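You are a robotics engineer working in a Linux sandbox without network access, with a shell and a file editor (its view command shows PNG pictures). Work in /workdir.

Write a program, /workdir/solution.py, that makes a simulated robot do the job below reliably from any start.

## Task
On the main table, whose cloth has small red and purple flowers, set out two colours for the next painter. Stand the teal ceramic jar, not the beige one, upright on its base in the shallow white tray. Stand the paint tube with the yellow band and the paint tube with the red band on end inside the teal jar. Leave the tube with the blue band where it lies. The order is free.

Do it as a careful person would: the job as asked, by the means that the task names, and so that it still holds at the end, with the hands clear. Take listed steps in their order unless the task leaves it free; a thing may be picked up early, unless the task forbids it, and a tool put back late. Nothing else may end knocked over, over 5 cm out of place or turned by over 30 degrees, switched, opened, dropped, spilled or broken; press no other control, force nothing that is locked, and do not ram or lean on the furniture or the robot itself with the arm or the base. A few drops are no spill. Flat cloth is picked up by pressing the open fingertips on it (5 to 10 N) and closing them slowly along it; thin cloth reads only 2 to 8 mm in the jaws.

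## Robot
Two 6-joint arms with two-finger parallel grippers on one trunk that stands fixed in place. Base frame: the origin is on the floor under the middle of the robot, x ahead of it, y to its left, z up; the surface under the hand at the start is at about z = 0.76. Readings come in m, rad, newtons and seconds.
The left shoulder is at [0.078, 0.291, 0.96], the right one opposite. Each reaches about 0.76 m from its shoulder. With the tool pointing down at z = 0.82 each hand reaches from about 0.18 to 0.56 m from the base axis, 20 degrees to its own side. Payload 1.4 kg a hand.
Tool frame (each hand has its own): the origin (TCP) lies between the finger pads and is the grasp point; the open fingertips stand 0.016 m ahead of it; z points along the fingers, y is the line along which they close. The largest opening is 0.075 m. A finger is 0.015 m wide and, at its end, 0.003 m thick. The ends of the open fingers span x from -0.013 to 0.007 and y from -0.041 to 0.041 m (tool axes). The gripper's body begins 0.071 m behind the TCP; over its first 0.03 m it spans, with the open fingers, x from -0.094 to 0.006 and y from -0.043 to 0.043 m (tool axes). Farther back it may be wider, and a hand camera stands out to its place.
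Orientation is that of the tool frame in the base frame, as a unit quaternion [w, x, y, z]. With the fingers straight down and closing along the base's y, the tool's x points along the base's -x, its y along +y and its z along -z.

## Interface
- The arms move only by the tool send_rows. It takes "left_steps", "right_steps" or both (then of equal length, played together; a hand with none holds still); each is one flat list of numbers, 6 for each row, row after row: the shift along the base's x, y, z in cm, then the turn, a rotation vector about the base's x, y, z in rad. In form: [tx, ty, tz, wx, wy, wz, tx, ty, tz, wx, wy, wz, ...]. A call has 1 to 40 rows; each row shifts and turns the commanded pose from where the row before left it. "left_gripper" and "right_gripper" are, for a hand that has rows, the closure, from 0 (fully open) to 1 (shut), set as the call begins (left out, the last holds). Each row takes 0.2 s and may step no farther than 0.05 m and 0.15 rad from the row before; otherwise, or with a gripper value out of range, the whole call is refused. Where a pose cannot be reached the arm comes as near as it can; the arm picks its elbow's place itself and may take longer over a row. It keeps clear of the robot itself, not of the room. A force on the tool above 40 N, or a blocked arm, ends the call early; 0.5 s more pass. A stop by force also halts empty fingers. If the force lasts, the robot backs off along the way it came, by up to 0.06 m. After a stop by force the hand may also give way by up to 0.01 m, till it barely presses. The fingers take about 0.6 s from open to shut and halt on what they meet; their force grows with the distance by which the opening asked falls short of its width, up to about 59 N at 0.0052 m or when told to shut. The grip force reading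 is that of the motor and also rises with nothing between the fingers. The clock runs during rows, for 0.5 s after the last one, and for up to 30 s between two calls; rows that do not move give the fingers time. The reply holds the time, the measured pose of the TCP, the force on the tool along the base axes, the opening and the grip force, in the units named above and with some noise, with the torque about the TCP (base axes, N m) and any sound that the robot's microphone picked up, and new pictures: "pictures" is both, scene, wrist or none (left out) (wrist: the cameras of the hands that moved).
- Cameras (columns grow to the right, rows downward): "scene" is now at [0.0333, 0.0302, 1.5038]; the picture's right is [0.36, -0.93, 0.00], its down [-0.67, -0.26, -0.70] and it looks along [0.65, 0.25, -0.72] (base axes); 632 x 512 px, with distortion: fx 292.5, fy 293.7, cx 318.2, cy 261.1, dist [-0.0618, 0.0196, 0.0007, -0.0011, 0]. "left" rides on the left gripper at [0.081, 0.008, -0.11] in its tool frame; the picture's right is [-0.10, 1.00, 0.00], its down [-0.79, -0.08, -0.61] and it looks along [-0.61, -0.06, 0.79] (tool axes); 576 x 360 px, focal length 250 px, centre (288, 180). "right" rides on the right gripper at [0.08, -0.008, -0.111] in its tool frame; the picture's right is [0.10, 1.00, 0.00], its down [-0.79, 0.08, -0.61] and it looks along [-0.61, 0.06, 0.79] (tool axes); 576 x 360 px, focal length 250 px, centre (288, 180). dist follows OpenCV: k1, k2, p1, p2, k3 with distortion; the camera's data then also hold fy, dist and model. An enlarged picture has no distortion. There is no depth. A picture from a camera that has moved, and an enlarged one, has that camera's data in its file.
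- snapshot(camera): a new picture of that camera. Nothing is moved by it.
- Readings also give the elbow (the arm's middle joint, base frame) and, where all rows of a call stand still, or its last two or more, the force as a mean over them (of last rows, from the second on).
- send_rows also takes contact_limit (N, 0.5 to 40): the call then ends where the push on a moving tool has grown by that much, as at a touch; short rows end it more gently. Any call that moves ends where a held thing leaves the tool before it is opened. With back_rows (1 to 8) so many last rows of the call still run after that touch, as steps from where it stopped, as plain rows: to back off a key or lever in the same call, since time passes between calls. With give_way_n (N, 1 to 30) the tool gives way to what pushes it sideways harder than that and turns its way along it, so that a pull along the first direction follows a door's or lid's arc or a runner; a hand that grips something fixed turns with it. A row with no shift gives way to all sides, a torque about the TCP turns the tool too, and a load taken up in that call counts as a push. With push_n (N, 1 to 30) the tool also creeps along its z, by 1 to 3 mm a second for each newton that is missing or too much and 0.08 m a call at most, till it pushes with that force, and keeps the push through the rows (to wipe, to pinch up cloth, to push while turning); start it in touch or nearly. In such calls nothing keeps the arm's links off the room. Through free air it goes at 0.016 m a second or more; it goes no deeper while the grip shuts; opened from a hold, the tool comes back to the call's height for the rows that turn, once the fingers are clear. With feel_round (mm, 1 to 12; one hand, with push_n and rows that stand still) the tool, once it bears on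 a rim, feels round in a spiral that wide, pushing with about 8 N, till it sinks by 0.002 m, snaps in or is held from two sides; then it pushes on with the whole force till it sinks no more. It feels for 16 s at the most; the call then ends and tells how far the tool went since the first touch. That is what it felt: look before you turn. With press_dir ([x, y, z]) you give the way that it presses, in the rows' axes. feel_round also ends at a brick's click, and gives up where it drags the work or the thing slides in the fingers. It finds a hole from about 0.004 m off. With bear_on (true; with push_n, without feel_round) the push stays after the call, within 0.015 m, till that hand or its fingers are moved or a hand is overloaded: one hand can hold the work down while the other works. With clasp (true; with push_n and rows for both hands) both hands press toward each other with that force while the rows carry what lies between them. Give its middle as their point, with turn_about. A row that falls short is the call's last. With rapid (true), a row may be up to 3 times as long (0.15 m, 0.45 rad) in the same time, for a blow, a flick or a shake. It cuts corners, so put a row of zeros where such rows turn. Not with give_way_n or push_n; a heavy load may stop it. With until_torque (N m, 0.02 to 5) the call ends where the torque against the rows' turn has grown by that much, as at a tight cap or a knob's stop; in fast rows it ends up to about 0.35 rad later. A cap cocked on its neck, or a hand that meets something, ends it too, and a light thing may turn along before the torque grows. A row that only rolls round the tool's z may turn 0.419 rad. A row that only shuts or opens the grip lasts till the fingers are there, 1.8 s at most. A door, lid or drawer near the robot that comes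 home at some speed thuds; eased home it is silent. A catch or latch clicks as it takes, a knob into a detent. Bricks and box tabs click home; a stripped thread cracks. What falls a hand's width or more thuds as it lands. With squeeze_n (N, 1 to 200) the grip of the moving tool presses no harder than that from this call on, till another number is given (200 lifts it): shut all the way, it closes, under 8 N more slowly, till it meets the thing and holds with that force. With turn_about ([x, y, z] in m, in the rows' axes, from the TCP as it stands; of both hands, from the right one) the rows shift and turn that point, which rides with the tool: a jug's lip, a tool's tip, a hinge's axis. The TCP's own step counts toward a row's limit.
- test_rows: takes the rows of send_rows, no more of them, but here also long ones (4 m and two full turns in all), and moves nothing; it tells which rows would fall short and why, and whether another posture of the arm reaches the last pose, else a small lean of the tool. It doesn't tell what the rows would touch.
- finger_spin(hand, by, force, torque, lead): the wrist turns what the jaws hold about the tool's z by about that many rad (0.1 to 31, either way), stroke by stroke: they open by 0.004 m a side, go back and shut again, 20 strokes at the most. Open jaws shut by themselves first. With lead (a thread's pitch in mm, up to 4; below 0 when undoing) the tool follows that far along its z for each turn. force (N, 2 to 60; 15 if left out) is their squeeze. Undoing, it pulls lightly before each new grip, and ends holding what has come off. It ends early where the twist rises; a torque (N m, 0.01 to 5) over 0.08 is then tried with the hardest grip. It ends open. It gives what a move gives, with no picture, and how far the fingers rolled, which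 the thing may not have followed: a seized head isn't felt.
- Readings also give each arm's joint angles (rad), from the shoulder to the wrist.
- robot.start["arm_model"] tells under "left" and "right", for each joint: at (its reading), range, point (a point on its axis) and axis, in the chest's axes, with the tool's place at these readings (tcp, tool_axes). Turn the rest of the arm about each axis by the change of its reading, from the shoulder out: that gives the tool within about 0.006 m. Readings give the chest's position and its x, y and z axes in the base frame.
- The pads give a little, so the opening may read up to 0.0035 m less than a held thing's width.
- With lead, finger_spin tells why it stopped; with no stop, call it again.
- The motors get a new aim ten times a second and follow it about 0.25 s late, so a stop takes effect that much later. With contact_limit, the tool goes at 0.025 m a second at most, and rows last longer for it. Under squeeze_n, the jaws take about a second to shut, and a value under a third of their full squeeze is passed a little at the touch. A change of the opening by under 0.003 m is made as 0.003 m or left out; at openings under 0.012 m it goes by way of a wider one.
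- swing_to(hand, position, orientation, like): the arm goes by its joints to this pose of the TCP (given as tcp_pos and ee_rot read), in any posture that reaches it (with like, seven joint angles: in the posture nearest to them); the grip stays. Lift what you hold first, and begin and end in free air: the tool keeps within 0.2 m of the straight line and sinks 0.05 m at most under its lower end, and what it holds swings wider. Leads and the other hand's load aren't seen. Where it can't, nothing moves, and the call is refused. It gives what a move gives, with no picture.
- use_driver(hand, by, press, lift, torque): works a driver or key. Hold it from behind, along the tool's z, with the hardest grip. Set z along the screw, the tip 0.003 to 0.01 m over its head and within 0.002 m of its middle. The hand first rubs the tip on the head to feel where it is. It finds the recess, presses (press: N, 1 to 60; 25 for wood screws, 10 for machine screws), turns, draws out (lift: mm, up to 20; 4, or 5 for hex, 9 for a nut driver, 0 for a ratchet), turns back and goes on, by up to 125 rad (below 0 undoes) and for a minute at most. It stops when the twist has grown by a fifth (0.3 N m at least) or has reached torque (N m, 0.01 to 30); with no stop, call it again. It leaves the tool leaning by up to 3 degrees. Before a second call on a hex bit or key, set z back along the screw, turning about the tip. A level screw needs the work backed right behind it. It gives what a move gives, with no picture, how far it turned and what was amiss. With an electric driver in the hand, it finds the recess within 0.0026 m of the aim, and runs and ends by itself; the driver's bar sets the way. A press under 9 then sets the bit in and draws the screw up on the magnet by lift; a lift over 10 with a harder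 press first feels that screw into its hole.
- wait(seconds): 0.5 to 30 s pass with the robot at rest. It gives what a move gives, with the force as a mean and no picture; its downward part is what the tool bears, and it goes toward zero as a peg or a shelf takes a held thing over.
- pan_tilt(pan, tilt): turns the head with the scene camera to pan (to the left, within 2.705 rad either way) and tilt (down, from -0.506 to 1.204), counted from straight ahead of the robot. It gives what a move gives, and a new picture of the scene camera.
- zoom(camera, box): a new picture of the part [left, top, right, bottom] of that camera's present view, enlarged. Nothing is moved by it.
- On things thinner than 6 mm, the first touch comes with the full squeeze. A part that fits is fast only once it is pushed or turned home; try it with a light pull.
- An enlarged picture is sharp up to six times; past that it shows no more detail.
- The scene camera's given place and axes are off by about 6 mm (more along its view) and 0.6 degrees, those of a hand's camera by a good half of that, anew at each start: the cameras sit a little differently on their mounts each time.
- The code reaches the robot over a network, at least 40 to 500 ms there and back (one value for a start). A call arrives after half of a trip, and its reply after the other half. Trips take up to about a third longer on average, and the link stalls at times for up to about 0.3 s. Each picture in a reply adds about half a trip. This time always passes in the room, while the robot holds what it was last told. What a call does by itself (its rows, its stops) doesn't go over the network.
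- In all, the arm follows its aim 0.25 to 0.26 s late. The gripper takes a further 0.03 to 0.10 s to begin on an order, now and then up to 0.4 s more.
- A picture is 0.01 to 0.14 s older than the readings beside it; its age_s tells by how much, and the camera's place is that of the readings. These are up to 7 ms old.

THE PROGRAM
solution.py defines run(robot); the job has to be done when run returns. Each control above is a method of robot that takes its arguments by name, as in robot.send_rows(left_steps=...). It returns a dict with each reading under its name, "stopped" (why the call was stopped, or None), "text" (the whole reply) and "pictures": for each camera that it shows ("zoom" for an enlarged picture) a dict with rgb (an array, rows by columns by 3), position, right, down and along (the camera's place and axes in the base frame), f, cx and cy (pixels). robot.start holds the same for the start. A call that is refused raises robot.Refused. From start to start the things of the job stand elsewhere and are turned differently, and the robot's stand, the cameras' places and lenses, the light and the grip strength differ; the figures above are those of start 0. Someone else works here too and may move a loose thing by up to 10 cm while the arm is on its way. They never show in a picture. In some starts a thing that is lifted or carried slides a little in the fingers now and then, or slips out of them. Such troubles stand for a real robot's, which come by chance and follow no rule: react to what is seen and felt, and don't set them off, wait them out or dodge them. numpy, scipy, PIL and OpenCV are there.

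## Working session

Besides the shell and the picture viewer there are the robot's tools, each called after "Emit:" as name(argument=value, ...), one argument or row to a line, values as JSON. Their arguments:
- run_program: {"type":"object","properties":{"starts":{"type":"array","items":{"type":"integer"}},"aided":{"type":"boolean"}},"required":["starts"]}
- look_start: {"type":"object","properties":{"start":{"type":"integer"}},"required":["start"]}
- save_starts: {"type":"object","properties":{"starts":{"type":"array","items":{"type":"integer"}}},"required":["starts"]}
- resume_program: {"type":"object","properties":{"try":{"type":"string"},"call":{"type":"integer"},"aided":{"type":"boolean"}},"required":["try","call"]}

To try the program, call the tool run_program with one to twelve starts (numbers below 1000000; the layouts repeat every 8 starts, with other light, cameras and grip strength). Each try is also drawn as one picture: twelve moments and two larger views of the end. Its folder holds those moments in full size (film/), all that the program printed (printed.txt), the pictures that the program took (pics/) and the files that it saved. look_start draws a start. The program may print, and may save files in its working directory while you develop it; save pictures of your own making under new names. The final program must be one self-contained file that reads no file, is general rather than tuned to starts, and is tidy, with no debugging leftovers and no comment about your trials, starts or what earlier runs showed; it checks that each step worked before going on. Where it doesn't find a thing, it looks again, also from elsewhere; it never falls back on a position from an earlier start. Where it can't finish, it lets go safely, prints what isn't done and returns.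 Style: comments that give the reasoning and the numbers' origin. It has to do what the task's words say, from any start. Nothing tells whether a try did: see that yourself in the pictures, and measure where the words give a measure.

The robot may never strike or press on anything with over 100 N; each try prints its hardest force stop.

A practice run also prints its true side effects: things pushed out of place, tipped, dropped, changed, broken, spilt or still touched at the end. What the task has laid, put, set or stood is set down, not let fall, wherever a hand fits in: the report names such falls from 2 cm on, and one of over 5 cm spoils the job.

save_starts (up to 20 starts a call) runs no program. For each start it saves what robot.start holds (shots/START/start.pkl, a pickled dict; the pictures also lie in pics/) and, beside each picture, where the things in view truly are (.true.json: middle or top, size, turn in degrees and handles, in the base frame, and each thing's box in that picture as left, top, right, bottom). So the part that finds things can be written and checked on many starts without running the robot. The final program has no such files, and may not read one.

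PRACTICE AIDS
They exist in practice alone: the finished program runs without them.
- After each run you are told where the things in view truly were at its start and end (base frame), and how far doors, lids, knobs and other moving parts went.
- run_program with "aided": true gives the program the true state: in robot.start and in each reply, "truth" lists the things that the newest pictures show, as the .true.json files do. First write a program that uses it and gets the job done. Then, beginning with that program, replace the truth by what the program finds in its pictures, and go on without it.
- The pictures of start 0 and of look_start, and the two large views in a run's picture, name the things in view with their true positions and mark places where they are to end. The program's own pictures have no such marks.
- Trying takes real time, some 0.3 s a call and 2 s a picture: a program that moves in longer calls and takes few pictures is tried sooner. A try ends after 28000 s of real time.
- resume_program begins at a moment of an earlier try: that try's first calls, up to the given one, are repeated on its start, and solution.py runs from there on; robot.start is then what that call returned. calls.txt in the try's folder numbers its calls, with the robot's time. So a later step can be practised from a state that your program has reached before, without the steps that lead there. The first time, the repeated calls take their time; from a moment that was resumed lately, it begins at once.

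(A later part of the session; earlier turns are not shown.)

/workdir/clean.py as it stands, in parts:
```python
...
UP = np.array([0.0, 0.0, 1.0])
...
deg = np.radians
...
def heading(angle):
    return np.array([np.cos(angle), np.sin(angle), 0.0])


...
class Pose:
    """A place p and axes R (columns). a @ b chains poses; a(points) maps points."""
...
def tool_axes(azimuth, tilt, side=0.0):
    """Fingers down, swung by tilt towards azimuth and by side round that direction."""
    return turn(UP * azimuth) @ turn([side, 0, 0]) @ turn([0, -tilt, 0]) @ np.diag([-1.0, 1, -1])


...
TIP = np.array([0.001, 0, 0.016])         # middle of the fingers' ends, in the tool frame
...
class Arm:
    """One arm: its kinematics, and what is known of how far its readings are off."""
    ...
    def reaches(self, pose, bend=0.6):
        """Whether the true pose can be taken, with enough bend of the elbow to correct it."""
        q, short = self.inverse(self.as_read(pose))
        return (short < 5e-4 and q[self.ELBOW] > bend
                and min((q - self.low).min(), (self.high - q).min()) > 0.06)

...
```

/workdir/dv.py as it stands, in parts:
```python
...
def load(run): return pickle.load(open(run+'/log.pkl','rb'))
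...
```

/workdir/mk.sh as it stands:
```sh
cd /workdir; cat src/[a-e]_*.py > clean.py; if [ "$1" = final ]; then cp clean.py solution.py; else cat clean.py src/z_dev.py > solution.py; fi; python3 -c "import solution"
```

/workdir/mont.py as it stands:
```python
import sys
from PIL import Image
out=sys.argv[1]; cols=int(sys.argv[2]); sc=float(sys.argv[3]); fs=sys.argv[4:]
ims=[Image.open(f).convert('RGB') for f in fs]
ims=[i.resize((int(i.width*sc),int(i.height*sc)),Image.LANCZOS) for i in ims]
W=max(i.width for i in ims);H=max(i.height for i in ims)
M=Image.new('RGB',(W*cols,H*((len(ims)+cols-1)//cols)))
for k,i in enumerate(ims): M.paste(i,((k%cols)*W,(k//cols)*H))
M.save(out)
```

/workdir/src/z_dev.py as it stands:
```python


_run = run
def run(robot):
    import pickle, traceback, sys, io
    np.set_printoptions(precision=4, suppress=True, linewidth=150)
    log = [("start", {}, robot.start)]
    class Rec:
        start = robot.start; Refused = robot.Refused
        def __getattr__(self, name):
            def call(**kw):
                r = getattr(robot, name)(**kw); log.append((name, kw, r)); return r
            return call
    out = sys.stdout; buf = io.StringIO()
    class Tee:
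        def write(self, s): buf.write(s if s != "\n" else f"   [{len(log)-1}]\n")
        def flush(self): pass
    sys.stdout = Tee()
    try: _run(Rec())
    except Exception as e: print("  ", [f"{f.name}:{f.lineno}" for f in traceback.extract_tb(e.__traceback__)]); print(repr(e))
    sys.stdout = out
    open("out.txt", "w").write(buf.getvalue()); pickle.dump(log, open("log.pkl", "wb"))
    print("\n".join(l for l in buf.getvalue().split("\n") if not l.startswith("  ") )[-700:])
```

```bash
cd /workdir && cat > solution.py <<'E'
def run(robot):
    z=[0.0]*6
    def g(side='left',**k):
        r=robot.send_rows(**{side+'_steps':z*k.pop('n',4)},**k); print(k,r['t'],r['left_width'],r['left_finger_force'],r['right_width'],r['right_finger_force'],r['stopped']); return r
    g(n=1)
    g(left_gripper=1.0,squeeze_n=7,n=1)
    g(n=1);g(n=1);g(n=1)
    g('right',right_gripper=0.3,squeeze_n=200,n=3)
    g(n=3)
E
```

```text
(no output)
```

Emit:
resume_program(
  try="runs/018_start1",
  call=86,
)

```text
start 1: the program ran to its end; ended at 149 s after 7 calls; force stops 0; side effects: table tube is still touched; picture: runs/020_start1/film.png
truly, at the start (base frame, m): brush jar middle [0.78, 0.21, 0.825], turned 90.0 degrees; white paint tray top [0.58, 0.21, 0.763], turned 90.0 degrees; lemon yellow paint tube middle [0.518, 0.0, 0.771], turned -174.0 degrees; brush jar top [0.78, 0.21, 0.764], turned 90.0 degrees; cadmium red paint tube middle [0.518, -0.05, 0.771], turned 178.0 degrees; ultramarine paint tube middle [0.518, -0.099, 0.771], turned 170.0 degrees; paint tray middle [0.58, 0.21, 0.772], turned 90.0 degrees; drawing pencil middle [0.52, -0.29, 0.764], turned 110.0 degrees
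truly, at the end (base frame, m): brush jar middle [0.582, 0.213, 0.829], turned 92.0 degrees; lemon yellow paint tube middle [0.41, 0.002, 0.903], turned -127.0 degrees; brush jar top [0.582, 0.213, 0.768], turned 92.0 degrees; cadmium red paint tube middle [0.518, -0.05, 0.771], turned 178.0 degrees; ultramarine paint tube middle [0.518, -0.099, 0.771], turned 170.0 degrees; paint tray middle [0.581, 0.21, 0.772], turned 90.0 degrees; drawing pencil middle [0.52, -0.29, 0.764], turned 110.0 degrees; silk flower sprig middle [0.72, 0.0, 0.78], turned 100.0 degrees; red ink pad middle [0.74, -0.23, 0.767], turned 90.0 degrees
{} 140.2 0.0339 0.1 0.0244 7.7 None
{'left_gripper': 1.0, 'squeeze_n': 7} 142.8 0.009 5.7 0.0244 7.7 None
{} 143.7 0.009 5.8 0.0244 8.0 None
{} 144.7 0.009 5.1 0.0244 7.7 None
{} 145.7 0.009 5.1 0.0244 7.5 None
{'right_gripper': 0.3, 'squeeze_n': 200} 147.2 0.009 4.7 0.0524 0.0 None
{} 148.6 0.009 5.2 0.0524 0.1 None
```

```bash
cd /workdir && cat > solution.py <<'E'
def run(robot):
    z=[0.0]*6
    def g(side='left',**k):
        r=robot.send_rows(**{side+'_steps':z*k.pop('n',4)},**k); print(k,r['t'],r['left_width'],r['left_finger_force'],r['right_width'],r['right_finger_force'],r['stopped']); return r
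    g(left_gripper=1-0.005/0.075,squeeze_n=7.5,n=1)
    g(n=1);g(n=1)
    g(left_gripper=1-0.03/0.075,squeeze_n=200,n=3)
    for k in range(3):
        g(left_gripper=1,squeeze_n=7.9,n=1)
        g(n=1)
        g(left_gripper=1-(0.02+0.004*k)/0.075,squeeze_n=200,n=3)
    g(left_gripper=1,squeeze_n=7.9,n=1)
    g('right',right_gripper=0.3,squeeze_n=200,n=3)
    g(n=3)
E
```

```text
(no output)
```

Emit:
resume_program(
  try="runs/018_start1",
  call=86,
)

```text
start 1: the program ran to its end; ended at 167 s after 16 calls; force stops 0; side effects: table tube broken; table tube is still touched; picture: runs/021_start1/film.png
truly, at the start (base frame, m): brush jar middle [0.78, 0.21, 0.825], turned 90.0 degrees; white paint tray top [0.58, 0.21, 0.763], turned 90.0 degrees; lemon yellow paint tube middle [0.518, 0.0, 0.771], turned -174.0 degrees; brush jar top [0.78, 0.21, 0.764], turned 90.0 degrees; cadmium red paint tube middle [0.518, -0.05, 0.771], turned 178.0 degrees; ultramarine paint tube middle [0.518, -0.099, 0.771], turned 170.0 degrees; paint tray middle [0.58, 0.21, 0.772], turned 90.0 degrees; drawing pencil middle [0.52, -0.29, 0.764], turned 110.0 degrees
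truly, at the end (base frame, m): brush jar middle [0.582, 0.213, 0.829], turned 92.0 degrees; lemon yellow paint tube middle [0.41, 0.002, 0.903], turned -127.0 degrees; brush jar top [0.582, 0.213, 0.768], turned 92.0 degrees; cadmium red paint tube middle [0.518, -0.05, 0.771], turned 178.0 degrees; ultramarine paint tube middle [0.518, -0.099, 0.771], turned 170.0 degrees; paint tray middle [0.581, 0.21, 0.772], turned 90.0 degrees; drawing pencil middle [0.52, -0.29, 0.764], turned 110.0 degrees; silk flower sprig middle [0.72, 0.0, 0.78], turned 100.0 degrees; red ink pad middle [0.74, -0.23, 0.767], turned 90.0 degrees
{'left_gripper': 0.9333333333333333, 'squeeze_n': 7.5} 141.8 0.009 5.5 0.0244 7.7 None
{} 142.8 0.009 5.9 0.0244 7.7 None
{} 143.7 0.009 6.4 0.0244 8.0 None
{'left_gripper': 0.6, 'squeeze_n': 200} 145.3 0.03 0.0 0.0244 7.4 None
{'left_gripper': 1, 'squeeze_n': 7.9} 147.7 0.0078 45.2 0.0246 8.5 None
{} 148.6 0.0062 37.7 0.0246 8.9 None
{'left_gripper': 0.7333333333333334, 'squeeze_n': 200} 150.2 0.0202 0.0 0.0244 6.9 None
{'left_gripper': 1, 'squeeze_n': 7.9} 152.4 0.0062 6.6 0.0244 6.9 None
{} 153.4 0.0062 6.7 0.0244 7.1 None
{'left_gripper': 0.6799999999999999, 'squeeze_n': 200} 155.0 0.0241 0.0 0.0244 6.7 None
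{'left_gripper': 1, 'squeeze_n': 7.9} 157.9 0.0059 6.8 0.0244 6.5 None
{} 158.8 0.0059 7.1 0.0244 7.3 None
{'left_gripper': 0.6266666666666667, 'squeeze_n': 200} 160.9 0.0277 0.2 0.0235 7.9 None
{'left_gripper': 1, 'squeeze_n': 7.9} 163.8 0.0059 6.8 0.0235 8.0 None
{'right_gripper': 0.3, 'squeeze_n': 200} 165.3 0.0059 6.7 0.0526 0.0 None
{} 166.7 0.0059 6.8 0.0526 0.0 None
```

```bash
cd /workdir && cat > solution.py <<'E'
def run(robot):
    z=[0.0]*6
    def g(side='left',**k):
        return robot.send_rows(**{side+'_steps':z*k.pop('n',4)},**k)
    for k in range(20):
        w=0.016+0.0009*k
        a=g(left_gripper=1-w/0.075,squeeze_n=200,n=2)
        r=g(left_gripper=1-0.005/0.075,squeeze_n=7.0,n=1)
        print(round(w,4),a['left_width'],round(r['t']-a['t'],1),r['left_width'],r['left_finger_force'],r['stopped'] or '')
E
```

```text
(no output)
```

Emit:
resume_program(
  try="runs/018_start1",
  call=86,
)

```text
start 1: the program ran to its end; ended at 207 s after 40 calls; force stops 0; side effects: table tube broken; table tube is still touched; picture: runs/022_start1/film.png
truly, at the start (base frame, m): brush jar middle [0.78, 0.21, 0.825], turned 90.0 degrees; white paint tray top [0.58, 0.21, 0.763], turned 90.0 degrees; lemon yellow paint tube middle [0.518, 0.0, 0.771], turned -174.0 degrees; brush jar top [0.78, 0.21, 0.764], turned 90.0 degrees; cadmium red paint tube middle [0.518, -0.05, 0.771], turned 178.0 degrees; ultramarine paint tube middle [0.518, -0.099, 0.771], turned 170.0 degrees; paint tray middle [0.58, 0.21, 0.772], turned 90.0 degrees; drawing pencil middle [0.52, -0.29, 0.764], turned 110.0 degrees
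truly, at the end (base frame, m): brush jar middle [0.582, 0.213, 0.829], turned 92.0 degrees; lemon yellow paint tube middle [0.411, 0.002, 0.903], turned -127.0 degrees; brush jar top [0.582, 0.213, 0.768], turned 92.0 degrees; cadmium red paint tube middle [0.518, -0.05, 0.771], turned 178.0 degrees; ultramarine paint tube middle [0.518, -0.099, 0.771], turned 170.0 degrees; paint tray middle [0.581, 0.21, 0.772], turned 90.0 degrees; drawing pencil middle [0.52, -0.29, 0.764], turned 110.0 degrees; silk flower sprig middle [0.72, 0.0, 0.78], turned 100.0 degrees; red ink pad middle [0.74, -0.23, 0.767], turned 90.0 degrees
0.016 0.016 1.4 0.009 6.7 
0.0169 0.0171 1.6 0.0084 21.9 
0.0178 0.0174 1.5 0.0084 19.1 
0.0187 0.0185 1.6 0.0087 10.0 
0.0196 0.0196 1.8 0.0081 25.1 
0.0205 0.0199 1.6 0.0084 6.4 
0.0214 0.0216 1.7 0.0084 7.4 
0.0223 0.0224 2.0 0.0076 28.2 
0.0232 0.0238 2.0 0.0081 5.0 
0.0241 0.0241 2.0 0.0078 8.3 
0.025 0.0249 2.1 0.0073 32.4 
0.0259 0.0263 2.0 0.0076 6.4 
0.0268 0.0266 2.2 0.0073 10.8 
0.0277 0.0274 2.2 0.0076 5.2 
0.0286 0.0286 2.3 0.0073 23.2 
0.0295 0.0291 2.4 0.0067 52.7 
0.0304 0.0305 2.4 0.0064 11.1 
0.0313 0.0314 2.4 0.0062 23.6 
0.0322 0.0322 2.5 0.0064 9.6 
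0.0331 0.0336 2.8 0.0059 38.4
```

```bash
cd /workdir && cat runs/018_start1/out.txt | cut -c1-220 | sed -n 1,70p; python3 - <<'E'
import pickle
S=pickle.load(open('shots/1/start.pkl','rb'))
print(S['arm_model']['left']['range'], S['arm_model']['right']['range'])
E
```

```text
  route left 0 [0.1 0.1 0.1]   [0]
  route right 0 [0.1 0.1 0.1]   [1]
  survey tea [773. 224. 826.] 1 0.66; whi [572. 225. 772.] 90 0.75; yel [505.  12. 769.] -174 0.97; red [505. -37. 769.] 179 0.98; blu [505. -87. 769.] 171 0.95;   [7]
  route left 0 [0.1 0.1 0.1]   [7]
  route right 0 [0.1 0.1 0.1]   [7]
  route left 0 [0.1 0.1 0.1]   [11]
  route right 0 [0.1 0.1 0.1]   [11]
  mount left [-0.3  1.1  2.7]   [15]
  mount right [ 0.  -2.2  5.5]   [15]
  survey tea [767. 215. 826.] 10 0.80; whi [569. 213. 772.] 90 0.97; yel [505.   5. 769.] -174 0.98; red [505. -44. 769.] 179 0.97; blu [505. -93. 769.] 170 0.95;   [15]
  scene [-0.57 -0.35] 1.0135 4   [15]
  route right 0 [0.1 0.1 0.1]   [15]
  tilt 67.0 0.0152   [16]
  route left 0 [0.1   0.062 0.062]   [16]
  jar seen 0.85 [-9.4  0.   1.1] False 1.492   [18]
  tilt 69.0 0.0133   [18]
  jar seen 0.86 [ 2.7 -1.   5. ] False 0.541   [20]
  tilt 68.0 0.0142   [20]
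  jar seen 0.86 [-13.2   9.3  -9.8] False 0.611   [22]
  miss [ 12.1  -9.4 -17. ]   [22]
  jar seen 0.95 [11.4 -5.8  2. ] False 0.433   [26]
  miss [-8.4  1.6  6.9]   [26]
  jar seen 0.96 [ 1.8 -1.5  0.5] False 0.445   [30]
  miss [-7.   3.6  7.6]   [30]
  width 0.007 52.4   [34]
  held 0.8 [ 13.  -6.   4.  56. -31.   0.] 0.007   [38]
  head 0.72 [ -9.   4.   0. -16.   9.   0.] [0.7306 0.2178 0.8194] [-0.0163 -0.0509  0.9986]   [39]
  held 1.0 [ -8.   8.  -4. -23. -20.  -0.] 0.007   [43]
  head 0.7 [ 3. -2.  2.  4. 53.  0.] [0.5685 0.2186 0.8214] [0.0133 0.0161 0.9998]   [44]
  tray 0.62 [0.5693 0.2139 0.76  ]   [44]
  down [-1.  2. -2.  0.  0.  4.]   [47]
  route left 0 [0.045 0.045 0.1  ]   [49]
  survey tea [576. 218. 826.] 14 0.62; whi [569. 213. 772.] 90 0.75; yel [505.   4. 769.] -174 0.99; red [505. -44. 769.] 178 0.97; blu [505. -93. 769.] 171 0.96;   [54]
  style right [16.  0.] (False, 0.044)   [54]
  route right 0 [0.1   0.051 0.051]   [54]
  tube seen 0.94 [0.3 0.1 0. ] True   [57]
  miss 0.004309549814870356   [62]
  tube seen 0.87 [ 0.3  0.1 -0. ] True   [64]
  miss 0.0017251462294993174   [66]
  tube seen 0.7 [ 0.  -0.3  0. ] True   [68]
  miss 0.001679207167820121   [68]
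  width 0.0244 7.7   [69]
  offer 35.0 -0.25 0.4   [71]
  route right 0 [0.064 0.059 0.06 ]   [71]
  route left 0 [0.1 0.1 0.1]   [72]
  in air 0.67 [ 0.1 -0.9  2.8] [2.6 1.8 1.8] True 0.0244   [76]
  miss 0.001199398027765234   [78]
  in air 0.64 [-1.1  0.7  0.3] [-0.5 -1.6  0.4] True 0.0244   [81]
  miss 0.000240474741167614   [86]
  width 0.0076 28.4 0.0246   [87]
  route right 0 [0.081 0.081 0.1  ]   [89]
  in air 0.78 [-0.8 -1.3  3. ] [ 0.4 -0.8 -0.1] True 0.0067   [93]
  route left 0.04 [0.1   0.028 0.029]   [93]
  in air 0.76 [ 2.9  1.8 -1.4] [-1.4  2.7  3.8] True 0.0067   [97]
  jar 0.43 [-0.3 -1.9  0. ]   [97]
  miss 0.002565380900950889   [99]
  in air 0.7 [ 1.  -0.3 -0.5] [0.1 0.8 0. ] True 0.0067   [102]
  jar 0.54 [-0.  -0.7  0. ]   [102]
  miss 0.0016710959866014163   [103]
  jar 0.3 [-2.8  1.9  0. ]   [104]
   ['run:1360', 'run:1341', 'work:1334', 'stand_tube:1325', 'insert:1307']   [104]
Retry('the jar is not where it was')   [104]
[[-2.58309, 3.01942], [-1.53589, 2.05949], [0.0, 0.0], [0.03491, 3.05433], [-1.53589, 1.53589], [0.03491, 3.10669], [-2.05949, 2.05949]] [[-2.58309, 3.01942], [-1.53589, 2.05949], [0.0, 0.0], [0.03491, 3.05433], [-1.53589, 1.53589], [0.03491, 3.10669], [-2.05949, 2.05949]]
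```

```bash
cd /workdir && cat > solution.py <<'E'
def run(robot):
    z=[0.0]*6
    def g(side='right',**k):
        return robot.send_rows(**{side+'_steps':z*k.pop('n',4)},**k)
    out=[]
    for k in range(24):
        w=0.032+0.0006*k
        a=g(right_gripper=1-w/0.075,squeeze_n=200,n=2)
        r=g(right_gripper=1,squeeze_n=(11,7.0)[k%2],n=1)
        out.append(((11,7)[k%2],round(r['t']-a['t'],1),r['right_width'],r['right_finger_force'],r['stopped'] or ''))
    print(out)
E
```

```text
(no output)
```

Emit:
resume_program(
  try="runs/018_start1",
  call=68,
)

```text
start 1: the program ran to its end; ended at 195 s after 48 calls; force stops 0; side effects: table tube is still touched; picture: runs/023_start1/film.png
truly, at the start (base frame, m): brush jar middle [0.78, 0.21, 0.825], turned 90.0 degrees; white paint tray top [0.58, 0.21, 0.763], turned 90.0 degrees; lemon yellow paint tube middle [0.518, 0.0, 0.771], turned -174.0 degrees; brush jar top [0.78, 0.21, 0.764], turned 90.0 degrees; cadmium red paint tube middle [0.518, -0.05, 0.771], turned 178.0 degrees; ultramarine paint tube middle [0.518, -0.099, 0.771], turned 170.0 degrees; paint tray middle [0.58, 0.21, 0.772], turned 90.0 degrees; drawing pencil middle [0.52, -0.29, 0.764], turned 110.0 degrees
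truly, at the end (base frame, m): brush jar middle [0.582, 0.213, 0.829], turned 92.0 degrees; white paint tray top [0.581, 0.21, 0.763], turned 90.0 degrees; lemon yellow paint tube middle [0.517, -0.002, 0.772], turned -176.0 degrees; brush jar top [0.582, 0.213, 0.768], turned 92.0 degrees; cadmium red paint tube middle [0.518, -0.05, 0.771], turned 178.0 degrees; ultramarine paint tube middle [0.518, -0.099, 0.771], turned 170.0 degrees; silk flower sprig middle [0.72, 0.0, 0.78], turned 100.0 degrees; paint tray middle [0.581, 0.21, 0.772], turned 90.0 degrees; drawing pencil middle [0.52, -0.29, 0.764], turned 110.0 degrees; red ink pad middle [0.74, -0.23, 0.767], turned 90.0 degrees; price card middle [0.68, -0.39, 0.76], turned 90.0 degrees
[(11, 1.6, 0.0238, 9.3, ''), (7, 1.6, 0.0238, 10.9, ''), (11, 1.5, 0.0241, 11.8, ''), (7, 2.3, 0.0235, 6.0, ''), (11, 1.7, 0.0232, 9.6, ''), (7, 1.7, 0.0235, 6.7, ''), (11, 1.8, 0.023, 11.0, ''), (7, 2.0, 0.023, 10.6, ''), (11, 1.9, 0.0232, 10.8, ''), (7, 1.8, 0.0235, 6.0, ''), (11, 2.2, 0.023, 13.0, ''), (7, 2.0, 0.0232, 8.6, ''), (11, 2.1, 0.0232, 9.8, ''), (7, 2.0, 0.0235, 6.2, ''), (11, 2.2, 0.023, 13.7, ''), (7, 2.7, 0.023, 5.1, ''), (11, 2.3, 0.0227, 9.0, ''), (7, 2.8, 0.0227, 5.4, ''), (11, 2.4, 0.0224, 12.8, ''), (7, 2.4, 0.0227, 7.2, ''), (11, 2.3, 0.0224, 13.2, ''), (7, 2.6, 0.0224, 10.6, ''), (11, 3.1, 0.0221, 9.7, ''), (7, 2.6, 0.0224, 6.8, '')]
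```

```bash
cd /workdir && cat > solution.py <<'E'
def run(robot):
    z=[0.0]*6
    def g(side='right',**k):
        return robot.send_rows(**{side+'_steps':z*k.pop('n',4)},**k)
    p0=robot.start['right_tcp_pos']
    r=robot.send_rows(right_steps=[-0.64,-0.06,0.05,0,0,0]*4+z*2)
    print(p0,r['right_tcp_pos'])
    robot.snapshot(camera='right')
    out=[]
    for k in range(30):
        w=0.024+0.0004*k
        a=g(right_gripper=1-w/0.075,squeeze_n=200,n=2)
        r=g(right_gripper=1,squeeze_n=(11,7.0)[k%2],n=1)
        out.append(((11,7)[k%2],r['right_width'],r['right_finger_force'],r['stopped'] or ''))
    robot.snapshot(camera='right')
    print(out)
E
```

```text
(no output)
```

Emit:
resume_program(
  try="runs/018_start1",
  call=68,
)

```text
start 1: the program ran to its end; ended at 206 s after 63 calls; force stops 0; side effects: table tube is still touched; picture: runs/024_start1/film.png
truly, at the start (base frame, m): brush jar middle [0.78, 0.21, 0.825], turned 90.0 degrees; white paint tray top [0.58, 0.21, 0.763], turned 90.0 degrees; lemon yellow paint tube middle [0.518, 0.0, 0.771], turned -174.0 degrees; brush jar top [0.78, 0.21, 0.764], turned 90.0 degrees; cadmium red paint tube middle [0.518, -0.05, 0.771], turned 178.0 degrees; ultramarine paint tube middle [0.518, -0.099, 0.771], turned 170.0 degrees; paint tray middle [0.58, 0.21, 0.772], turned 90.0 degrees; drawing pencil middle [0.52, -0.29, 0.764], turned 110.0 degrees
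truly, at the end (base frame, m): brush jar middle [0.582, 0.213, 0.829], turned 92.0 degrees; white paint tray top [0.581, 0.21, 0.763], turned 90.0 degrees; lemon yellow paint tube middle [0.51, -0.003, 0.772], turned -175.0 degrees; brush jar top [0.582, 0.213, 0.768], turned 92.0 degrees; cadmium red paint tube middle [0.518, -0.05, 0.771], turned 178.0 degrees; ultramarine paint tube middle [0.518, -0.099, 0.771], turned 170.0 degrees; paint tray middle [0.581, 0.21, 0.772], turned 90.0 degrees; silk flower sprig middle [0.72, 0.0, 0.78], turned 100.0 degrees; red ink pad middle [0.74, -0.23, 0.767], turned 90.0 degrees; price card middle [0.68, -0.39, 0.76], turned 90.0 degrees
[0.4902, -0.005, 0.7813] [0.4725, -0.0063, 0.7776]
[(11, 0.0213, 12.8, ''), (7, 0.0207, 6.4, ''), (11, 0.0199, 13.4, ''), (7, 0.0202, 5.7, ''), (11, 0.0199, 11.1, ''), (7, 0.0196, 4.5, ''), (11, 0.019, 6.9, ''), (7, 0.0193, 10.2, ''), (11, 0.0188, 12.7, ''), (7, 0.019, 6.4, ''), (11, 0.0188, 13.3, ''), (7, 0.0188, 8.8, ''), (11, 0.0185, 9.2, ''), (7, 0.0185, 9.7, ''), (11, 0.0185, 14.3, ''), (7, 0.0188, 7.4, ''), (11, 0.0185, 13.7, ''), (7, 0.0188, 6.7, ''), (11, 0.0185, 13.9, ''), (7, 0.0188, 5.8, ''), (11, 0.0185, 12.2, ''), (7, 0.0188, 6.7, ''), (11, 0.0185, 9.4, ''), (7, 0.0188, 6.3, ''), (11, 0.0185, 10.7, ''), (7, 0.0188, 6.7, ''), (11, 0.0188, 9.2, ''), (7, 0.0188, 9.5, ''), (11, 0.0188, 9.8, ''), (7, 0.019, 6.6, '')]
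```

```bash
cd /workdir && ls runs/024_start1/pics | tail -6; python3 mont.py tmp/m8.png 2 1.5 $(ls runs/024_start1/pics/*right.png | tail -2)
```

```text
086_zoom.json
086_zoom.png
088_right.json
088_right.png
160_right.json
160_right.png
```

View /workdir/tmp/m8.png

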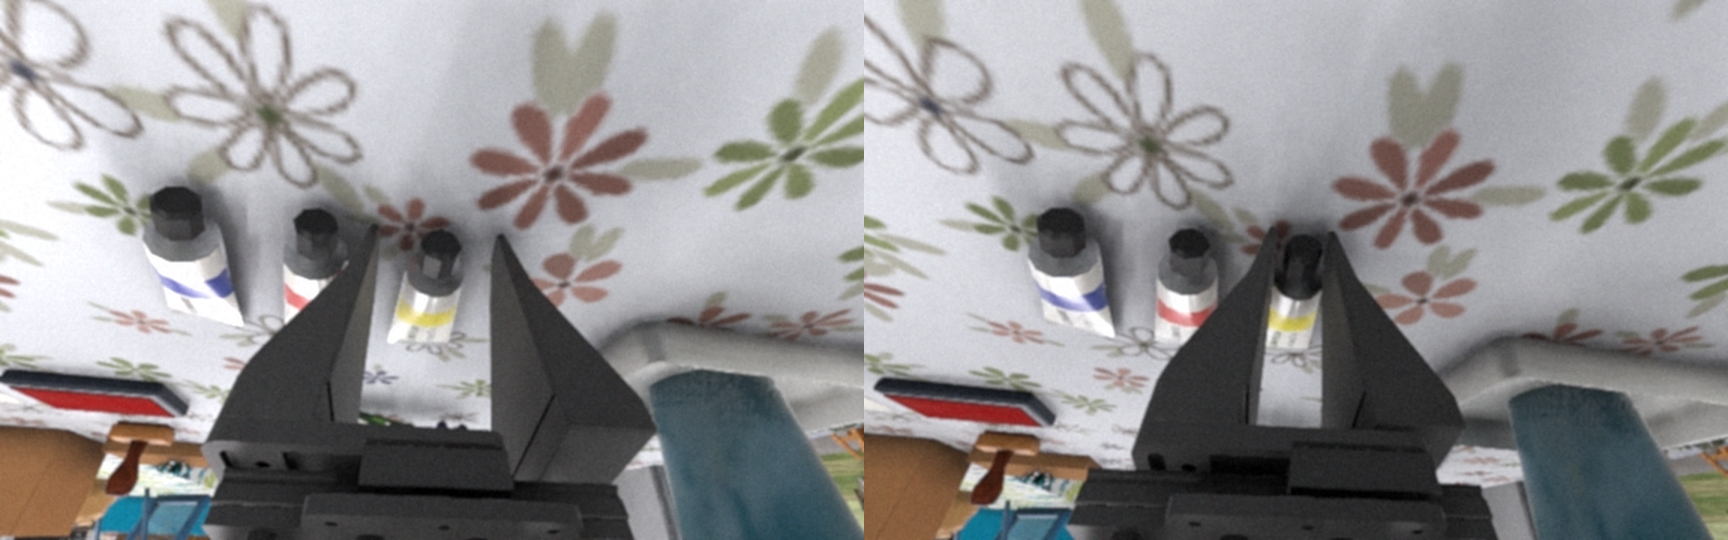

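```bash
cd /workdir && sed -i 's/\[-0.64,-0.06,0.05,0,0,0\]\*4/[-0.85,-0.08,0.05,0,0,0]*4/' solution.py
```

```text
(no output)
```

Emit:
resume_program(
  try="runs/018_start1",
  call=68,
)

```text
start 1: the program ran to its end; ended at 220 s after 63 calls; force stops 0; side effects: table tube broken; table tube is still touched; picture: runs/025_start1/film.png
truly, at the start (base frame, m): brush jar middle [0.78, 0.21, 0.825], turned 90.0 degrees; white paint tray top [0.58, 0.21, 0.763], turned 90.0 degrees; lemon yellow paint tube middle [0.518, 0.0, 0.771], turned -174.0 degrees; brush jar top [0.78, 0.21, 0.764], turned 90.0 degrees; cadmium red paint tube middle [0.518, -0.05, 0.771], turned 178.0 degrees; ultramarine paint tube middle [0.518, -0.099, 0.771], turned 170.0 degrees; paint tray middle [0.58, 0.21, 0.772], turned 90.0 degrees; drawing pencil middle [0.52, -0.29, 0.764], turned 110.0 degrees
truly, at the end (base frame, m): brush jar middle [0.582, 0.213, 0.829], turned 92.0 degrees; white paint tray top [0.581, 0.21, 0.763], turned 90.0 degrees; lemon yellow paint tube middle [0.515, -0.005, 0.772], turned -179.0 degrees; brush jar top [0.582, 0.213, 0.768], turned 92.0 degrees; cadmium red paint tube middle [0.518, -0.05, 0.771], turned 178.0 degrees; ultramarine paint tube middle [0.518, -0.099, 0.771], turned 170.0 degrees; paint tray middle [0.581, 0.21, 0.772], turned 90.0 degrees; silk flower sprig middle [0.72, 0.0, 0.78], turned 100.0 degrees; red ink pad middle [0.74, -0.23, 0.767], turned 90.0 degrees; price card middle [0.68, -0.39, 0.76], turned 90.0 degrees
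[0.4902, -0.005, 0.7813] [0.464, -0.0068, 0.7776]
[(11, 0.0157, 12.4, ''), (7, 0.0154, 9.9, ''), (11, 0.0134, 13.5, ''), (7, 0.0137, 7.2, ''), (11, 0.0134, 13.8, ''), (7, 0.0137, 9.9, ''), (11, 0.0137, 11.9, ''), (7, 0.0134, 6.8, ''), (11, 0.0134, 9.5, ''), (7, 0.0134, 10.4, ''), (11, 0.0134, 11.7, ''), (7, 0.0137, 6.9, ''), (11, 0.0134, 12.8, ''), (7, 0.0134, 5.4, ''), (11, 0.0132, 11.6, ''), (7, 0.0132, 9.8, ''), (11, 0.0129, 9.9, ''), (7, 0.0134, 6.7, ''), (11, 0.0129, 12.0, ''), (7, 0.0132, 10.2, ''), (11, 0.0132, 9.7, ''), (7, 0.0132, 7.5, ''), (11, 0.0132, 10.0, ''), (7, 0.0132, 10.6, ''), (11, 0.0129, 21.0, ''), (7, 0.0134, 7.0, ''), (11, 0.0129, 11.4, ''), (7, 0.0132, 5.8, ''), (11, 0.0129, 11.5, ''), (7, 0.0129, 10.9, '')]
```

```bash
cd /workdir && sed -i 's/r=g(right_gripper=1,squeeze_n=(11,7.0)\[k%2\],n=1)/r=g(right_gripper=1-0.0121\/0.075,squeeze_n=7.5,n=1)/; s/range(30)/range(40)/; s/0.0004\*k/0.0003*k/; s/out.append(((11,7)\[k%2\],r\[.right_width.\],r\[.right_finger_force.\],r\[.stopped.\] or ..))/out.append((r["right_width"],r["right_finger_force"]))/' solution.py && cat solution.py
```

```text
def run(robot):
    z=[0.0]*6
    def g(side='right',**k):
        return robot.send_rows(**{side+'_steps':z*k.pop('n',4)},**k)
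    p0=robot.start['right_tcp_pos']
    r=robot.send_rows(right_steps=[-0.85,-0.08,0.05,0,0,0]*4+z*2)
    print(p0,r['right_tcp_pos'])
    robot.snapshot(camera='right')
    out=[]
    for k in range(40):
        w=0.024+0.0003*k
        a=g(right_gripper=1-w/0.075,squeeze_n=200,n=2)
        r=g(right_gripper=1-0.0121/0.075,squeeze_n=7.5,n=1)
        out.append((r["right_width"],r["right_finger_force"]))
    robot.snapshot(camera='right')
    print(out)
```

Emit:
resume_program(
  try="runs/018_start1",
  call=68,
)

```text
start 1: the program ran to its end; ended at 247 s after 83 calls; force stops 0; side effects: table tube broken; picture: runs/026_start1/film.png
truly, at the start (base frame, m): brush jar middle [0.78, 0.21, 0.825], turned 90.0 degrees; white paint tray top [0.58, 0.21, 0.763], turned 90.0 degrees; lemon yellow paint tube middle [0.518, 0.0, 0.771], turned -174.0 degrees; brush jar top [0.78, 0.21, 0.764], turned 90.0 degrees; cadmium red paint tube middle [0.518, -0.05, 0.771], turned 178.0 degrees; ultramarine paint tube middle [0.518, -0.099, 0.771], turned 170.0 degrees; paint tray middle [0.58, 0.21, 0.772], turned 90.0 degrees; drawing pencil middle [0.52, -0.29, 0.764], turned 110.0 degrees
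truly, at the end (base frame, m): brush jar middle [0.582, 0.213, 0.829], turned 92.0 degrees; white paint tray top [0.581, 0.21, 0.763], turned 90.0 degrees; lemon yellow paint tube middle [0.514, -0.001, 0.772], turned -173.0 degrees; brush jar top [0.582, 0.213, 0.768], turned 92.0 degrees; cadmium red paint tube middle [0.518, -0.05, 0.771], turned 178.0 degrees; ultramarine paint tube middle [0.518, -0.099, 0.771], turned 170.0 degrees; paint tray middle [0.581, 0.21, 0.772], turned 90.0 degrees; silk flower sprig middle [0.72, 0.0, 0.78], turned 100.0 degrees; red ink pad middle [0.74, -0.23, 0.767], turned 90.0 degrees; price card middle [0.68, -0.39, 0.76], turned 90.0 degrees
[0.4902, -0.005, 0.7813] [0.464, -0.0068, 0.7776]
[(0.0154, 19.2), (0.0148, 10.4), (0.0146, 9.1), (0.0143, 9.2), (0.0137, 7.0), (0.0134, 11.3), (0.0137, 7.7), (0.0137, 5.5), (0.0134, 11.4), (0.0134, 9.0), (0.0134, 9.1), (0.0134, 9.5), (0.0134, 9.8), (0.0137, 6.6), (0.0137, 6.2), (0.0137, 5.3), (0.0134, 11.3), (0.0132, 7.2), (0.0129, 11.7), (0.0129, 10.1), (0.0132, 9.9), (0.0132, 10.0), (0.0134, 6.8), (0.0132, 10.6), (0.0134, 6.9), (0.0134, 6.0), (0.0134, 5.3), (0.0132, 8.7), (0.0132, 11.3), (0.0132, 9.7), (0.0134, 10.4), (0.0137, 6.0), (0.0137, 5.5), (0.0129, 12.5), (0.0129, 0.1), (0.0129, 0.1), (0.0129, 0.0), (0.0129, 0.1), (0.0115, 3.3), (0.0134, 0.0)]
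```

```bash
cd /workdir && sed -i 's/right_gripper=1-0.0121\/0.075,squeeze_n=7.5/right_gripper=1,squeeze_n=6.5/; s/range(40)/range(60)/; s/0.024+0.0003\*k/0.021+0.00023*k/' solution.py
```

```text
(no output)
```

Emit:
resume_program(
  try="runs/018_start1",
  call=68,
)

```text
start 1: the program ran to its end; ended at 316 s after 123 calls; force stops 0; side effects: table tube broken; table tube is still touched; picture: runs/027_start1/film.png
truly, at the start (base frame, m): brush jar middle [0.78, 0.21, 0.825], turned 90.0 degrees; white paint tray top [0.58, 0.21, 0.763], turned 90.0 degrees; lemon yellow paint tube middle [0.518, 0.0, 0.771], turned -174.0 degrees; brush jar top [0.78, 0.21, 0.764], turned 90.0 degrees; cadmium red paint tube middle [0.518, -0.05, 0.771], turned 178.0 degrees; ultramarine paint tube middle [0.518, -0.099, 0.771], turned 170.0 degrees; paint tray middle [0.58, 0.21, 0.772], turned 90.0 degrees; drawing pencil middle [0.52, -0.29, 0.764], turned 110.0 degrees
truly, at the end (base frame, m): brush jar middle [0.582, 0.213, 0.829], turned 92.0 degrees; white paint tray top [0.581, 0.21, 0.763], turned 90.0 degrees; lemon yellow paint tube middle [0.51, -0.006, 0.772], turned 177.0 degrees; brush jar top [0.582, 0.213, 0.768], turned 92.0 degrees; cadmium red paint tube middle [0.518, -0.05, 0.771], turned 178.0 degrees; ultramarine paint tube middle [0.518, -0.099, 0.771], turned 170.0 degrees; paint tray middle [0.581, 0.21, 0.772], turned 90.0 degrees; silk flower sprig middle [0.72, 0.0, 0.78], turned 100.0 degrees; red ink pad middle [0.74, -0.23, 0.767], turned 90.0 degrees; price card middle [0.68, -0.39, 0.76], turned 90.0 degrees
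[0.4902, -0.005, 0.7813] [0.4643, -0.0069, 0.7776]
[(0.0174, 8.4), (0.0171, 8.6), (0.0165, 7.1), (0.0165, 4.2), (0.0154, 7.7), (0.0151, 5.5), (0.0146, 7.0), (0.0143, 9.7), (0.0143, 6.0), (0.014, 5.8), (0.014, 5.4), (0.014, 5.0), (0.0137, 5.1), (0.0137, 6.0), (0.0134, 9.3), (0.0134, 9.6), (0.0134, 9.8), (0.0137, 9.9), (0.0137, 6.7), (0.014, 5.8), (0.014, 5.8), (0.014, 5.8), (0.014, 5.5), (0.014, 5.4), (0.0137, 6.0), (0.0137, 6.7), (0.0134, 6.2), (0.0134, 9.2), (0.0137, 4.6), (0.0134, 8.9), (0.0137, 6.2), (0.0134, 9.3), (0.0137, 7.4), (0.0137, 6.6), (0.014, 5.9), (0.014, 5.7), (0.014, 5.2), (0.0137, 9.3), (0.0137, 9.7), (0.0137, 7.0), (0.014, 6.8), (0.014, 5.6), (0.014, 5.1), (0.0137, 9.3), (0.0137, 10.3), (0.014, 6.5), (0.0137, 10.0), (0.014, 6.7), (0.014, 5.5), (0.014, 4.7), (0.014, 5.0), (0.014, 6.1), (0.014, 7.2), (0.014, 6.3), (0.014, 6.3), (0.0137, 9.4), (0.014, 9.6), (0.014, 10.1), (0.014, 10.3), (0.014, 6.8)]
```

```bash
cd /workdir && cat > solution.py <<'E'
def run(robot):
    z=[0.0]*6
    def g(side='right',**k):
        return robot.send_rows(**{side+'_steps':z*k.pop('n',4)},**k)
    r=robot.send_rows(right_steps=[-0.92,-0.08,0.05,0,0,0]*4+z*2)
    print(r['right_tcp_pos'])
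    out=[]
    for k in range(8):
        r=g(right_gripper=1,squeeze_n=6.5,n=1)
        out.append((r["right_width"],r["right_finger_force"]))
        a=g(right_gripper=1-0.03/0.075,squeeze_n=200,n=2)
    print(out)
E
```

```text
(no output)
```

Emit:
resume_program(
  try="runs/018_start1",
  call=68,
)

```text
start 1: the program ran to its end; ended at 142 s after 17 calls; force stops 0; side effects: none; picture: runs/028_start1/film.png
truly, at the start (base frame, m): brush jar middle [0.78, 0.21, 0.825], turned 90.0 degrees; white paint tray top [0.58, 0.21, 0.763], turned 90.0 degrees; lemon yellow paint tube middle [0.518, 0.0, 0.771], turned -174.0 degrees; brush jar top [0.78, 0.21, 0.764], turned 90.0 degrees; cadmium red paint tube middle [0.518, -0.05, 0.771], turned 178.0 degrees; ultramarine paint tube middle [0.518, -0.099, 0.771], turned 170.0 degrees; paint tray middle [0.58, 0.21, 0.772], turned 90.0 degrees; drawing pencil middle [0.52, -0.29, 0.764], turned 110.0 degrees
truly, at the end (base frame, m): brush jar middle [0.582, 0.213, 0.829], turned 92.0 degrees; white paint tray top [0.581, 0.21, 0.763], turned 90.0 degrees; lemon yellow paint tube middle [0.516, -0.001, 0.772], turned -174.0 degrees; brush jar top [0.582, 0.213, 0.768], turned 92.0 degrees; cadmium red paint tube middle [0.518, -0.05, 0.771], turned 178.0 degrees; ultramarine paint tube middle [0.518, -0.099, 0.771], turned 170.0 degrees; paint tray middle [0.581, 0.21, 0.772], turned 90.0 degrees; silk flower sprig middle [0.72, 0.0, 0.78], turned 100.0 degrees; red ink pad middle [0.74, -0.23, 0.767], turned 90.0 degrees; price card middle [0.68, -0.39, 0.76], turned 90.0 degrees
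[0.4614, -0.0069, 0.7776]
[(0.0157, 5.2), (0.0134, 8.2), (0.0129, 4.0), (0.0112, 5.7), (0.0112, 17.5), (0.012, 4.0), (0.012, 4.9), (0.0118, 5.6)]
```

```bash
cd /workdir && cat > solution.py <<'E'
def run(robot):
    z=[0.0]*6
    def g(side='right',**k):
        return robot.send_rows(**{side+'_steps':z*k.pop('n',4)},**k)
    r=robot.send_rows(right_steps=[-0.85,-0.08,0.05,0,0,0]*4+z*2)
    out=[]
    for k in range(40):
        r=g(right_gripper=1,squeeze_n=6.5,n=1)
        out.append((r["right_width"],r["right_finger_force"]))
        a=g(right_gripper=1-(0.028+0.0002*k)/0.075,squeeze_n=200,n=2)
    print(out)
E
```

```text
(no output)
```

Emit:
resume_program(
  try="runs/018_start1",
  call=68,
)

```text
start 1: the program ran to its end; ended at 269 s after 81 calls; force stops 0; side effects: table tube broken; picture: runs/029_start1/film.png
truly, at the start (base frame, m): brush jar middle [0.78, 0.21, 0.825], turned 90.0 degrees; white paint tray top [0.58, 0.21, 0.763], turned 90.0 degrees; lemon yellow paint tube middle [0.518, 0.0, 0.771], turned -174.0 degrees; brush jar top [0.78, 0.21, 0.764], turned 90.0 degrees; cadmium red paint tube middle [0.518, -0.05, 0.771], turned 178.0 degrees; ultramarine paint tube middle [0.518, -0.099, 0.771], turned 170.0 degrees; paint tray middle [0.58, 0.21, 0.772], turned 90.0 degrees; drawing pencil middle [0.52, -0.29, 0.764], turned 110.0 degrees
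truly, at the end (base frame, m): brush jar middle [0.582, 0.213, 0.829], turned 92.0 degrees; white paint tray top [0.581, 0.21, 0.763], turned 90.0 degrees; lemon yellow paint tube middle [0.516, -0.004, 0.771], turned -179.0 degrees; brush jar top [0.582, 0.213, 0.768], turned 92.0 degrees; cadmium red paint tube middle [0.518, -0.05, 0.771], turned 178.0 degrees; ultramarine paint tube middle [0.518, -0.099, 0.771], turned 170.0 degrees; paint tray middle [0.581, 0.21, 0.772], turned 90.0 degrees; silk flower sprig middle [0.72, 0.0, 0.78], turned 100.0 degrees; red ink pad middle [0.74, -0.23, 0.767], turned 90.0 degrees; price card middle [0.68, -0.39, 0.76], turned 90.0 degrees
[(0.0165, 5.1), (0.0126, 23.0), (0.0129, 5.7), (0.0123, 4.4), (0.0118, 5.3), (0.0115, 9.9), (0.0118, 6.4), (0.0115, 10.3), (0.0118, 6.9), (0.012, 6.4), (0.012, 5.7), (0.0118, 6.5), (0.0112, 6.0), (0.0109, 6.3), (0.0104, 6.1), (0.0101, 5.6), (0.0098, 7.9), (0.0095, 23.6), (0.0101, 6.2), (0.0098, 9.3), (0.0095, 24.1), (0.0095, 20.2), (0.0095, 20.9), (0.0095, 20.0), (0.0095, 20.3), (0.0095, 20.4), (0.0095, 20.7), (0.0098, 5.6), (0.0095, 10.3), (0.0098, 4.7), (0.0095, 9.5), (0.0098, 5.3), (0.009, 25.7), (0.0095, 7.9), (0.0098, 4.1), (0.009, 24.9), (0.009, 23.1), (0.009, 22.8), (0.009, 23.2), (0.0092, 6.1)]
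```

```bash
cd /workdir && cat > solution.py <<'E'
def run(robot):
    z=[0.0]*6
    def g(side='right',**k):
        return robot.send_rows(**{side+'_steps':z*k.pop('n',4)},**k)
    def tr(r): print(r['right_tcp_pos'],r['right_width'],r['right_finger_force'],r['stopped'],[(t.get('centre'),t.get('tilt')) for t in r.get('truth',[]) if 'yellow' in t['name']])
    r=robot.send_rows(right_steps=[-0.3,-0.03,0.0,0,0,0]*4+z*2,pictures='both'); tr(r)
    r=g(right_gripper=1,squeeze_n=3,n=1,pictures='both'); tr(r)
    for k in range(4):
        r=robot.send_rows(right_steps=[0,0,0.8,0,0,0]*5,pictures='both'); tr(r)
    for s in (2,1):
        r=g(right_gripper=1,squeeze_n=s,n=5,pictures='both'); tr(r)
    robot.zoom(camera='scene',box=[250,130,400,250])
E
```

```text
(no output)
```

Emit:
resume_program(
  try="runs/018_start1",
  call=68,
  aided=true,
)

```text
start 1: the program ran to its end; ended at 127 s after 9 calls; force stops 0; side effects: table tube is still touched; picture: runs/030_start1/film.png
truly, at the start (base frame, m): brush jar middle [0.78, 0.21, 0.825], turned 90.0 degrees; white paint tray top [0.58, 0.21, 0.763], turned 90.0 degrees; lemon yellow paint tube middle [0.518, 0.0, 0.771], turned -174.0 degrees; brush jar top [0.78, 0.21, 0.764], turned 90.0 degrees; cadmium red paint tube middle [0.518, -0.05, 0.771], turned 178.0 degrees; ultramarine paint tube middle [0.518, -0.099, 0.771], turned 170.0 degrees; paint tray middle [0.58, 0.21, 0.772], turned 90.0 degrees; drawing pencil middle [0.52, -0.29, 0.764], turned 110.0 degrees
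truly, at the end (base frame, m): brush jar middle [0.582, 0.213, 0.829], turned 92.0 degrees; white paint tray top [0.581, 0.21, 0.763], turned 90.0 degrees; lemon yellow paint tube middle [0.507, -0.003, 0.898], turned -173.0 degrees; brush jar top [0.582, 0.213, 0.768], turned 92.0 degrees; cadmium red paint tube middle [0.518, -0.05, 0.771], turned 178.0 degrees; ultramarine paint tube middle [0.518, -0.099, 0.771], turned 170.0 degrees; silk flower sprig middle [0.72, 0.0, 0.78], turned 100.0 degrees; paint tray middle [0.581, 0.21, 0.772], turned 90.0 degrees; drawing pencil middle [0.52, -0.29, 0.764], turned 110.0 degrees; red ink pad middle [0.74, -0.23, 0.767], turned 90.0 degrees
[0.4872, -0.0051, 0.7776] 0.044 0.3 None [([0.518, 0.0, 0.771], 0)]
[0.4834, -0.006, 0.7774] 0.0241 3.0 None [([0.518, -0.001, 0.772], 0)]
[0.4745, -0.0117, 0.8024] 0.0241 3.4 None [([0.507, -0.007, 0.788], 19)]
[0.4746, -0.0113, 0.842] 0.0241 3.3 None [([0.503, -0.007, 0.818], 46)]
[0.4768, -0.0091, 0.8926] 0.0241 2.4 None [([0.505, -0.004, 0.87], 45)]
[0.477, -0.0092, 0.9193] 0.0241 3.5 None [([0.507, -0.003, 0.898], 44)]
[0.477, -0.0091, 0.9194] 0.0241 2.9 None [([0.507, -0.003, 0.898], 44)]
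[0.477, -0.009, 0.9194] 0.0241 3.1 None [([0.507, -0.003, 0.898], 44)]
```

```bash
cd /workdir && bash mk.sh && cat dv.py && cat > t20.py <<'E'
import pickle,numpy as np,time
from clean import *
np.set_printoptions(precision=3,suppress=True,linewidth=170)
S=pickle.load(open('shots/1/start.pkl','rb'))
L,Rr=Arm(S,'left'),Arm(S,'right')
for z in (0.85,0.90,0.985):
    row=[]
    for t in (15,20,25,30,35,40,45,55):
        best=0
        for D in np.arange(0.45,0.75,0.005):
            R=tool_axes(-0.25,deg(t)); p=L.points[0]*[1,1,0]+heading(-0.25)*D+UP*z
            if L.reaches(Pose(p-R@TIP,R),0.65): best=D
        row.append((t,round(best,3)))
    print(z,row)
E
python3 t20.py
```

```text
import pickle,numpy as np,cv2
import clean as S
from clean import *
np.set_printoptions(precision=4,suppress=True,linewidth=190)
def draw(view,things,im=None,col=(255,0,255)):
    im=view.rgb.copy() if im is None else im
    for t in things:
        if t.pose is None: continue
        if isinstance(t,Tray): L=[t.rim(25)[0]]
        else: L=[o[1][o[2]] for o in t.outlines(view)]
        if isinstance(t,Tube): L.append(t.section(0))
        for P in L:
            for u,v in view.project(t.pose(P)): cv2.circle(im,(int(round(u*4)),int(round(v*4))),3,col,-1,shift=2)
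    return im
def grey(a): return np.dstack([(np.clip(a,0,1)*255).astype(np.uint8)]*3)
def save(name,ims,cols=3,scale=1.0):
    h=max(i.shape[0] for i in ims); w=max(i.shape[1] for i in ims); rows=-(-len(ims)//cols)
    M=np.zeros((rows*h,cols*w,3),np.uint8)
    for k,i in enumerate(ims): M[k//cols*h:k//cols*h+i.shape[0],k%cols*w:k%cols*w+i.shape[1]]=i
    cv2.imwrite(name,cv2.resize(M,None,fx=scale,fy=scale,interpolation=cv2.INTER_AREA)[...,::-1])
def load(run): return pickle.load(open(run+'/log.pkl','rb'))
def pic(L,i):
    p=L[i][2]['pictures']; return View(p[list(p)[0]])
class Replay:
    Refused=RuntimeError
    def __init__(s,L): s.L=L; s.start=L[0][2]; s.i=0
    def __getattr__(s,name):
        def call(**kw):
            s.i+=1
            if s.i>=len(s.L) or s.L[s.i][0]!=name: raise StopIteration(f'{s.i} {name}')
            return s.L[s.i][2]
        return call
def calibrated(L):
    J=Job(Replay(L)); J.calibrate(); return J
def sview(J,L,i):
    p=L[i][2]['pictures']; return J.scene_view(p[list(p)[0]])
0.85 [(15, np.float64(0.525)), (20, np.float64(0.545)), (25, np.float64(0.57)), (30, np.float64(0.595)), (35, np.float64(0.615)), (40, np.float64(0.64)), (45, np.float64(0.66)), (55, np.float64(0.7))]
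0.9 [(15, np.float64(0.505)), (20, np.float64(0.53)), (25, np.float64(0.555)), (30, np.float64(0.575)), (35, np.float64(0.6)), (40, np.float64(0.625)), (45, np.float64(0.65)), (55, np.float64(0.69))]
0.985 [(15, np.float64(0.46)), (20, np.float64(0.485)), (25, np.float64(0.51)), (30, np.float64(0.535)), (35, np.float64(0.56)), (40, np.float64(0.585)), (45, np.float64(0.615)), (55, np.float64(0.66))]
```

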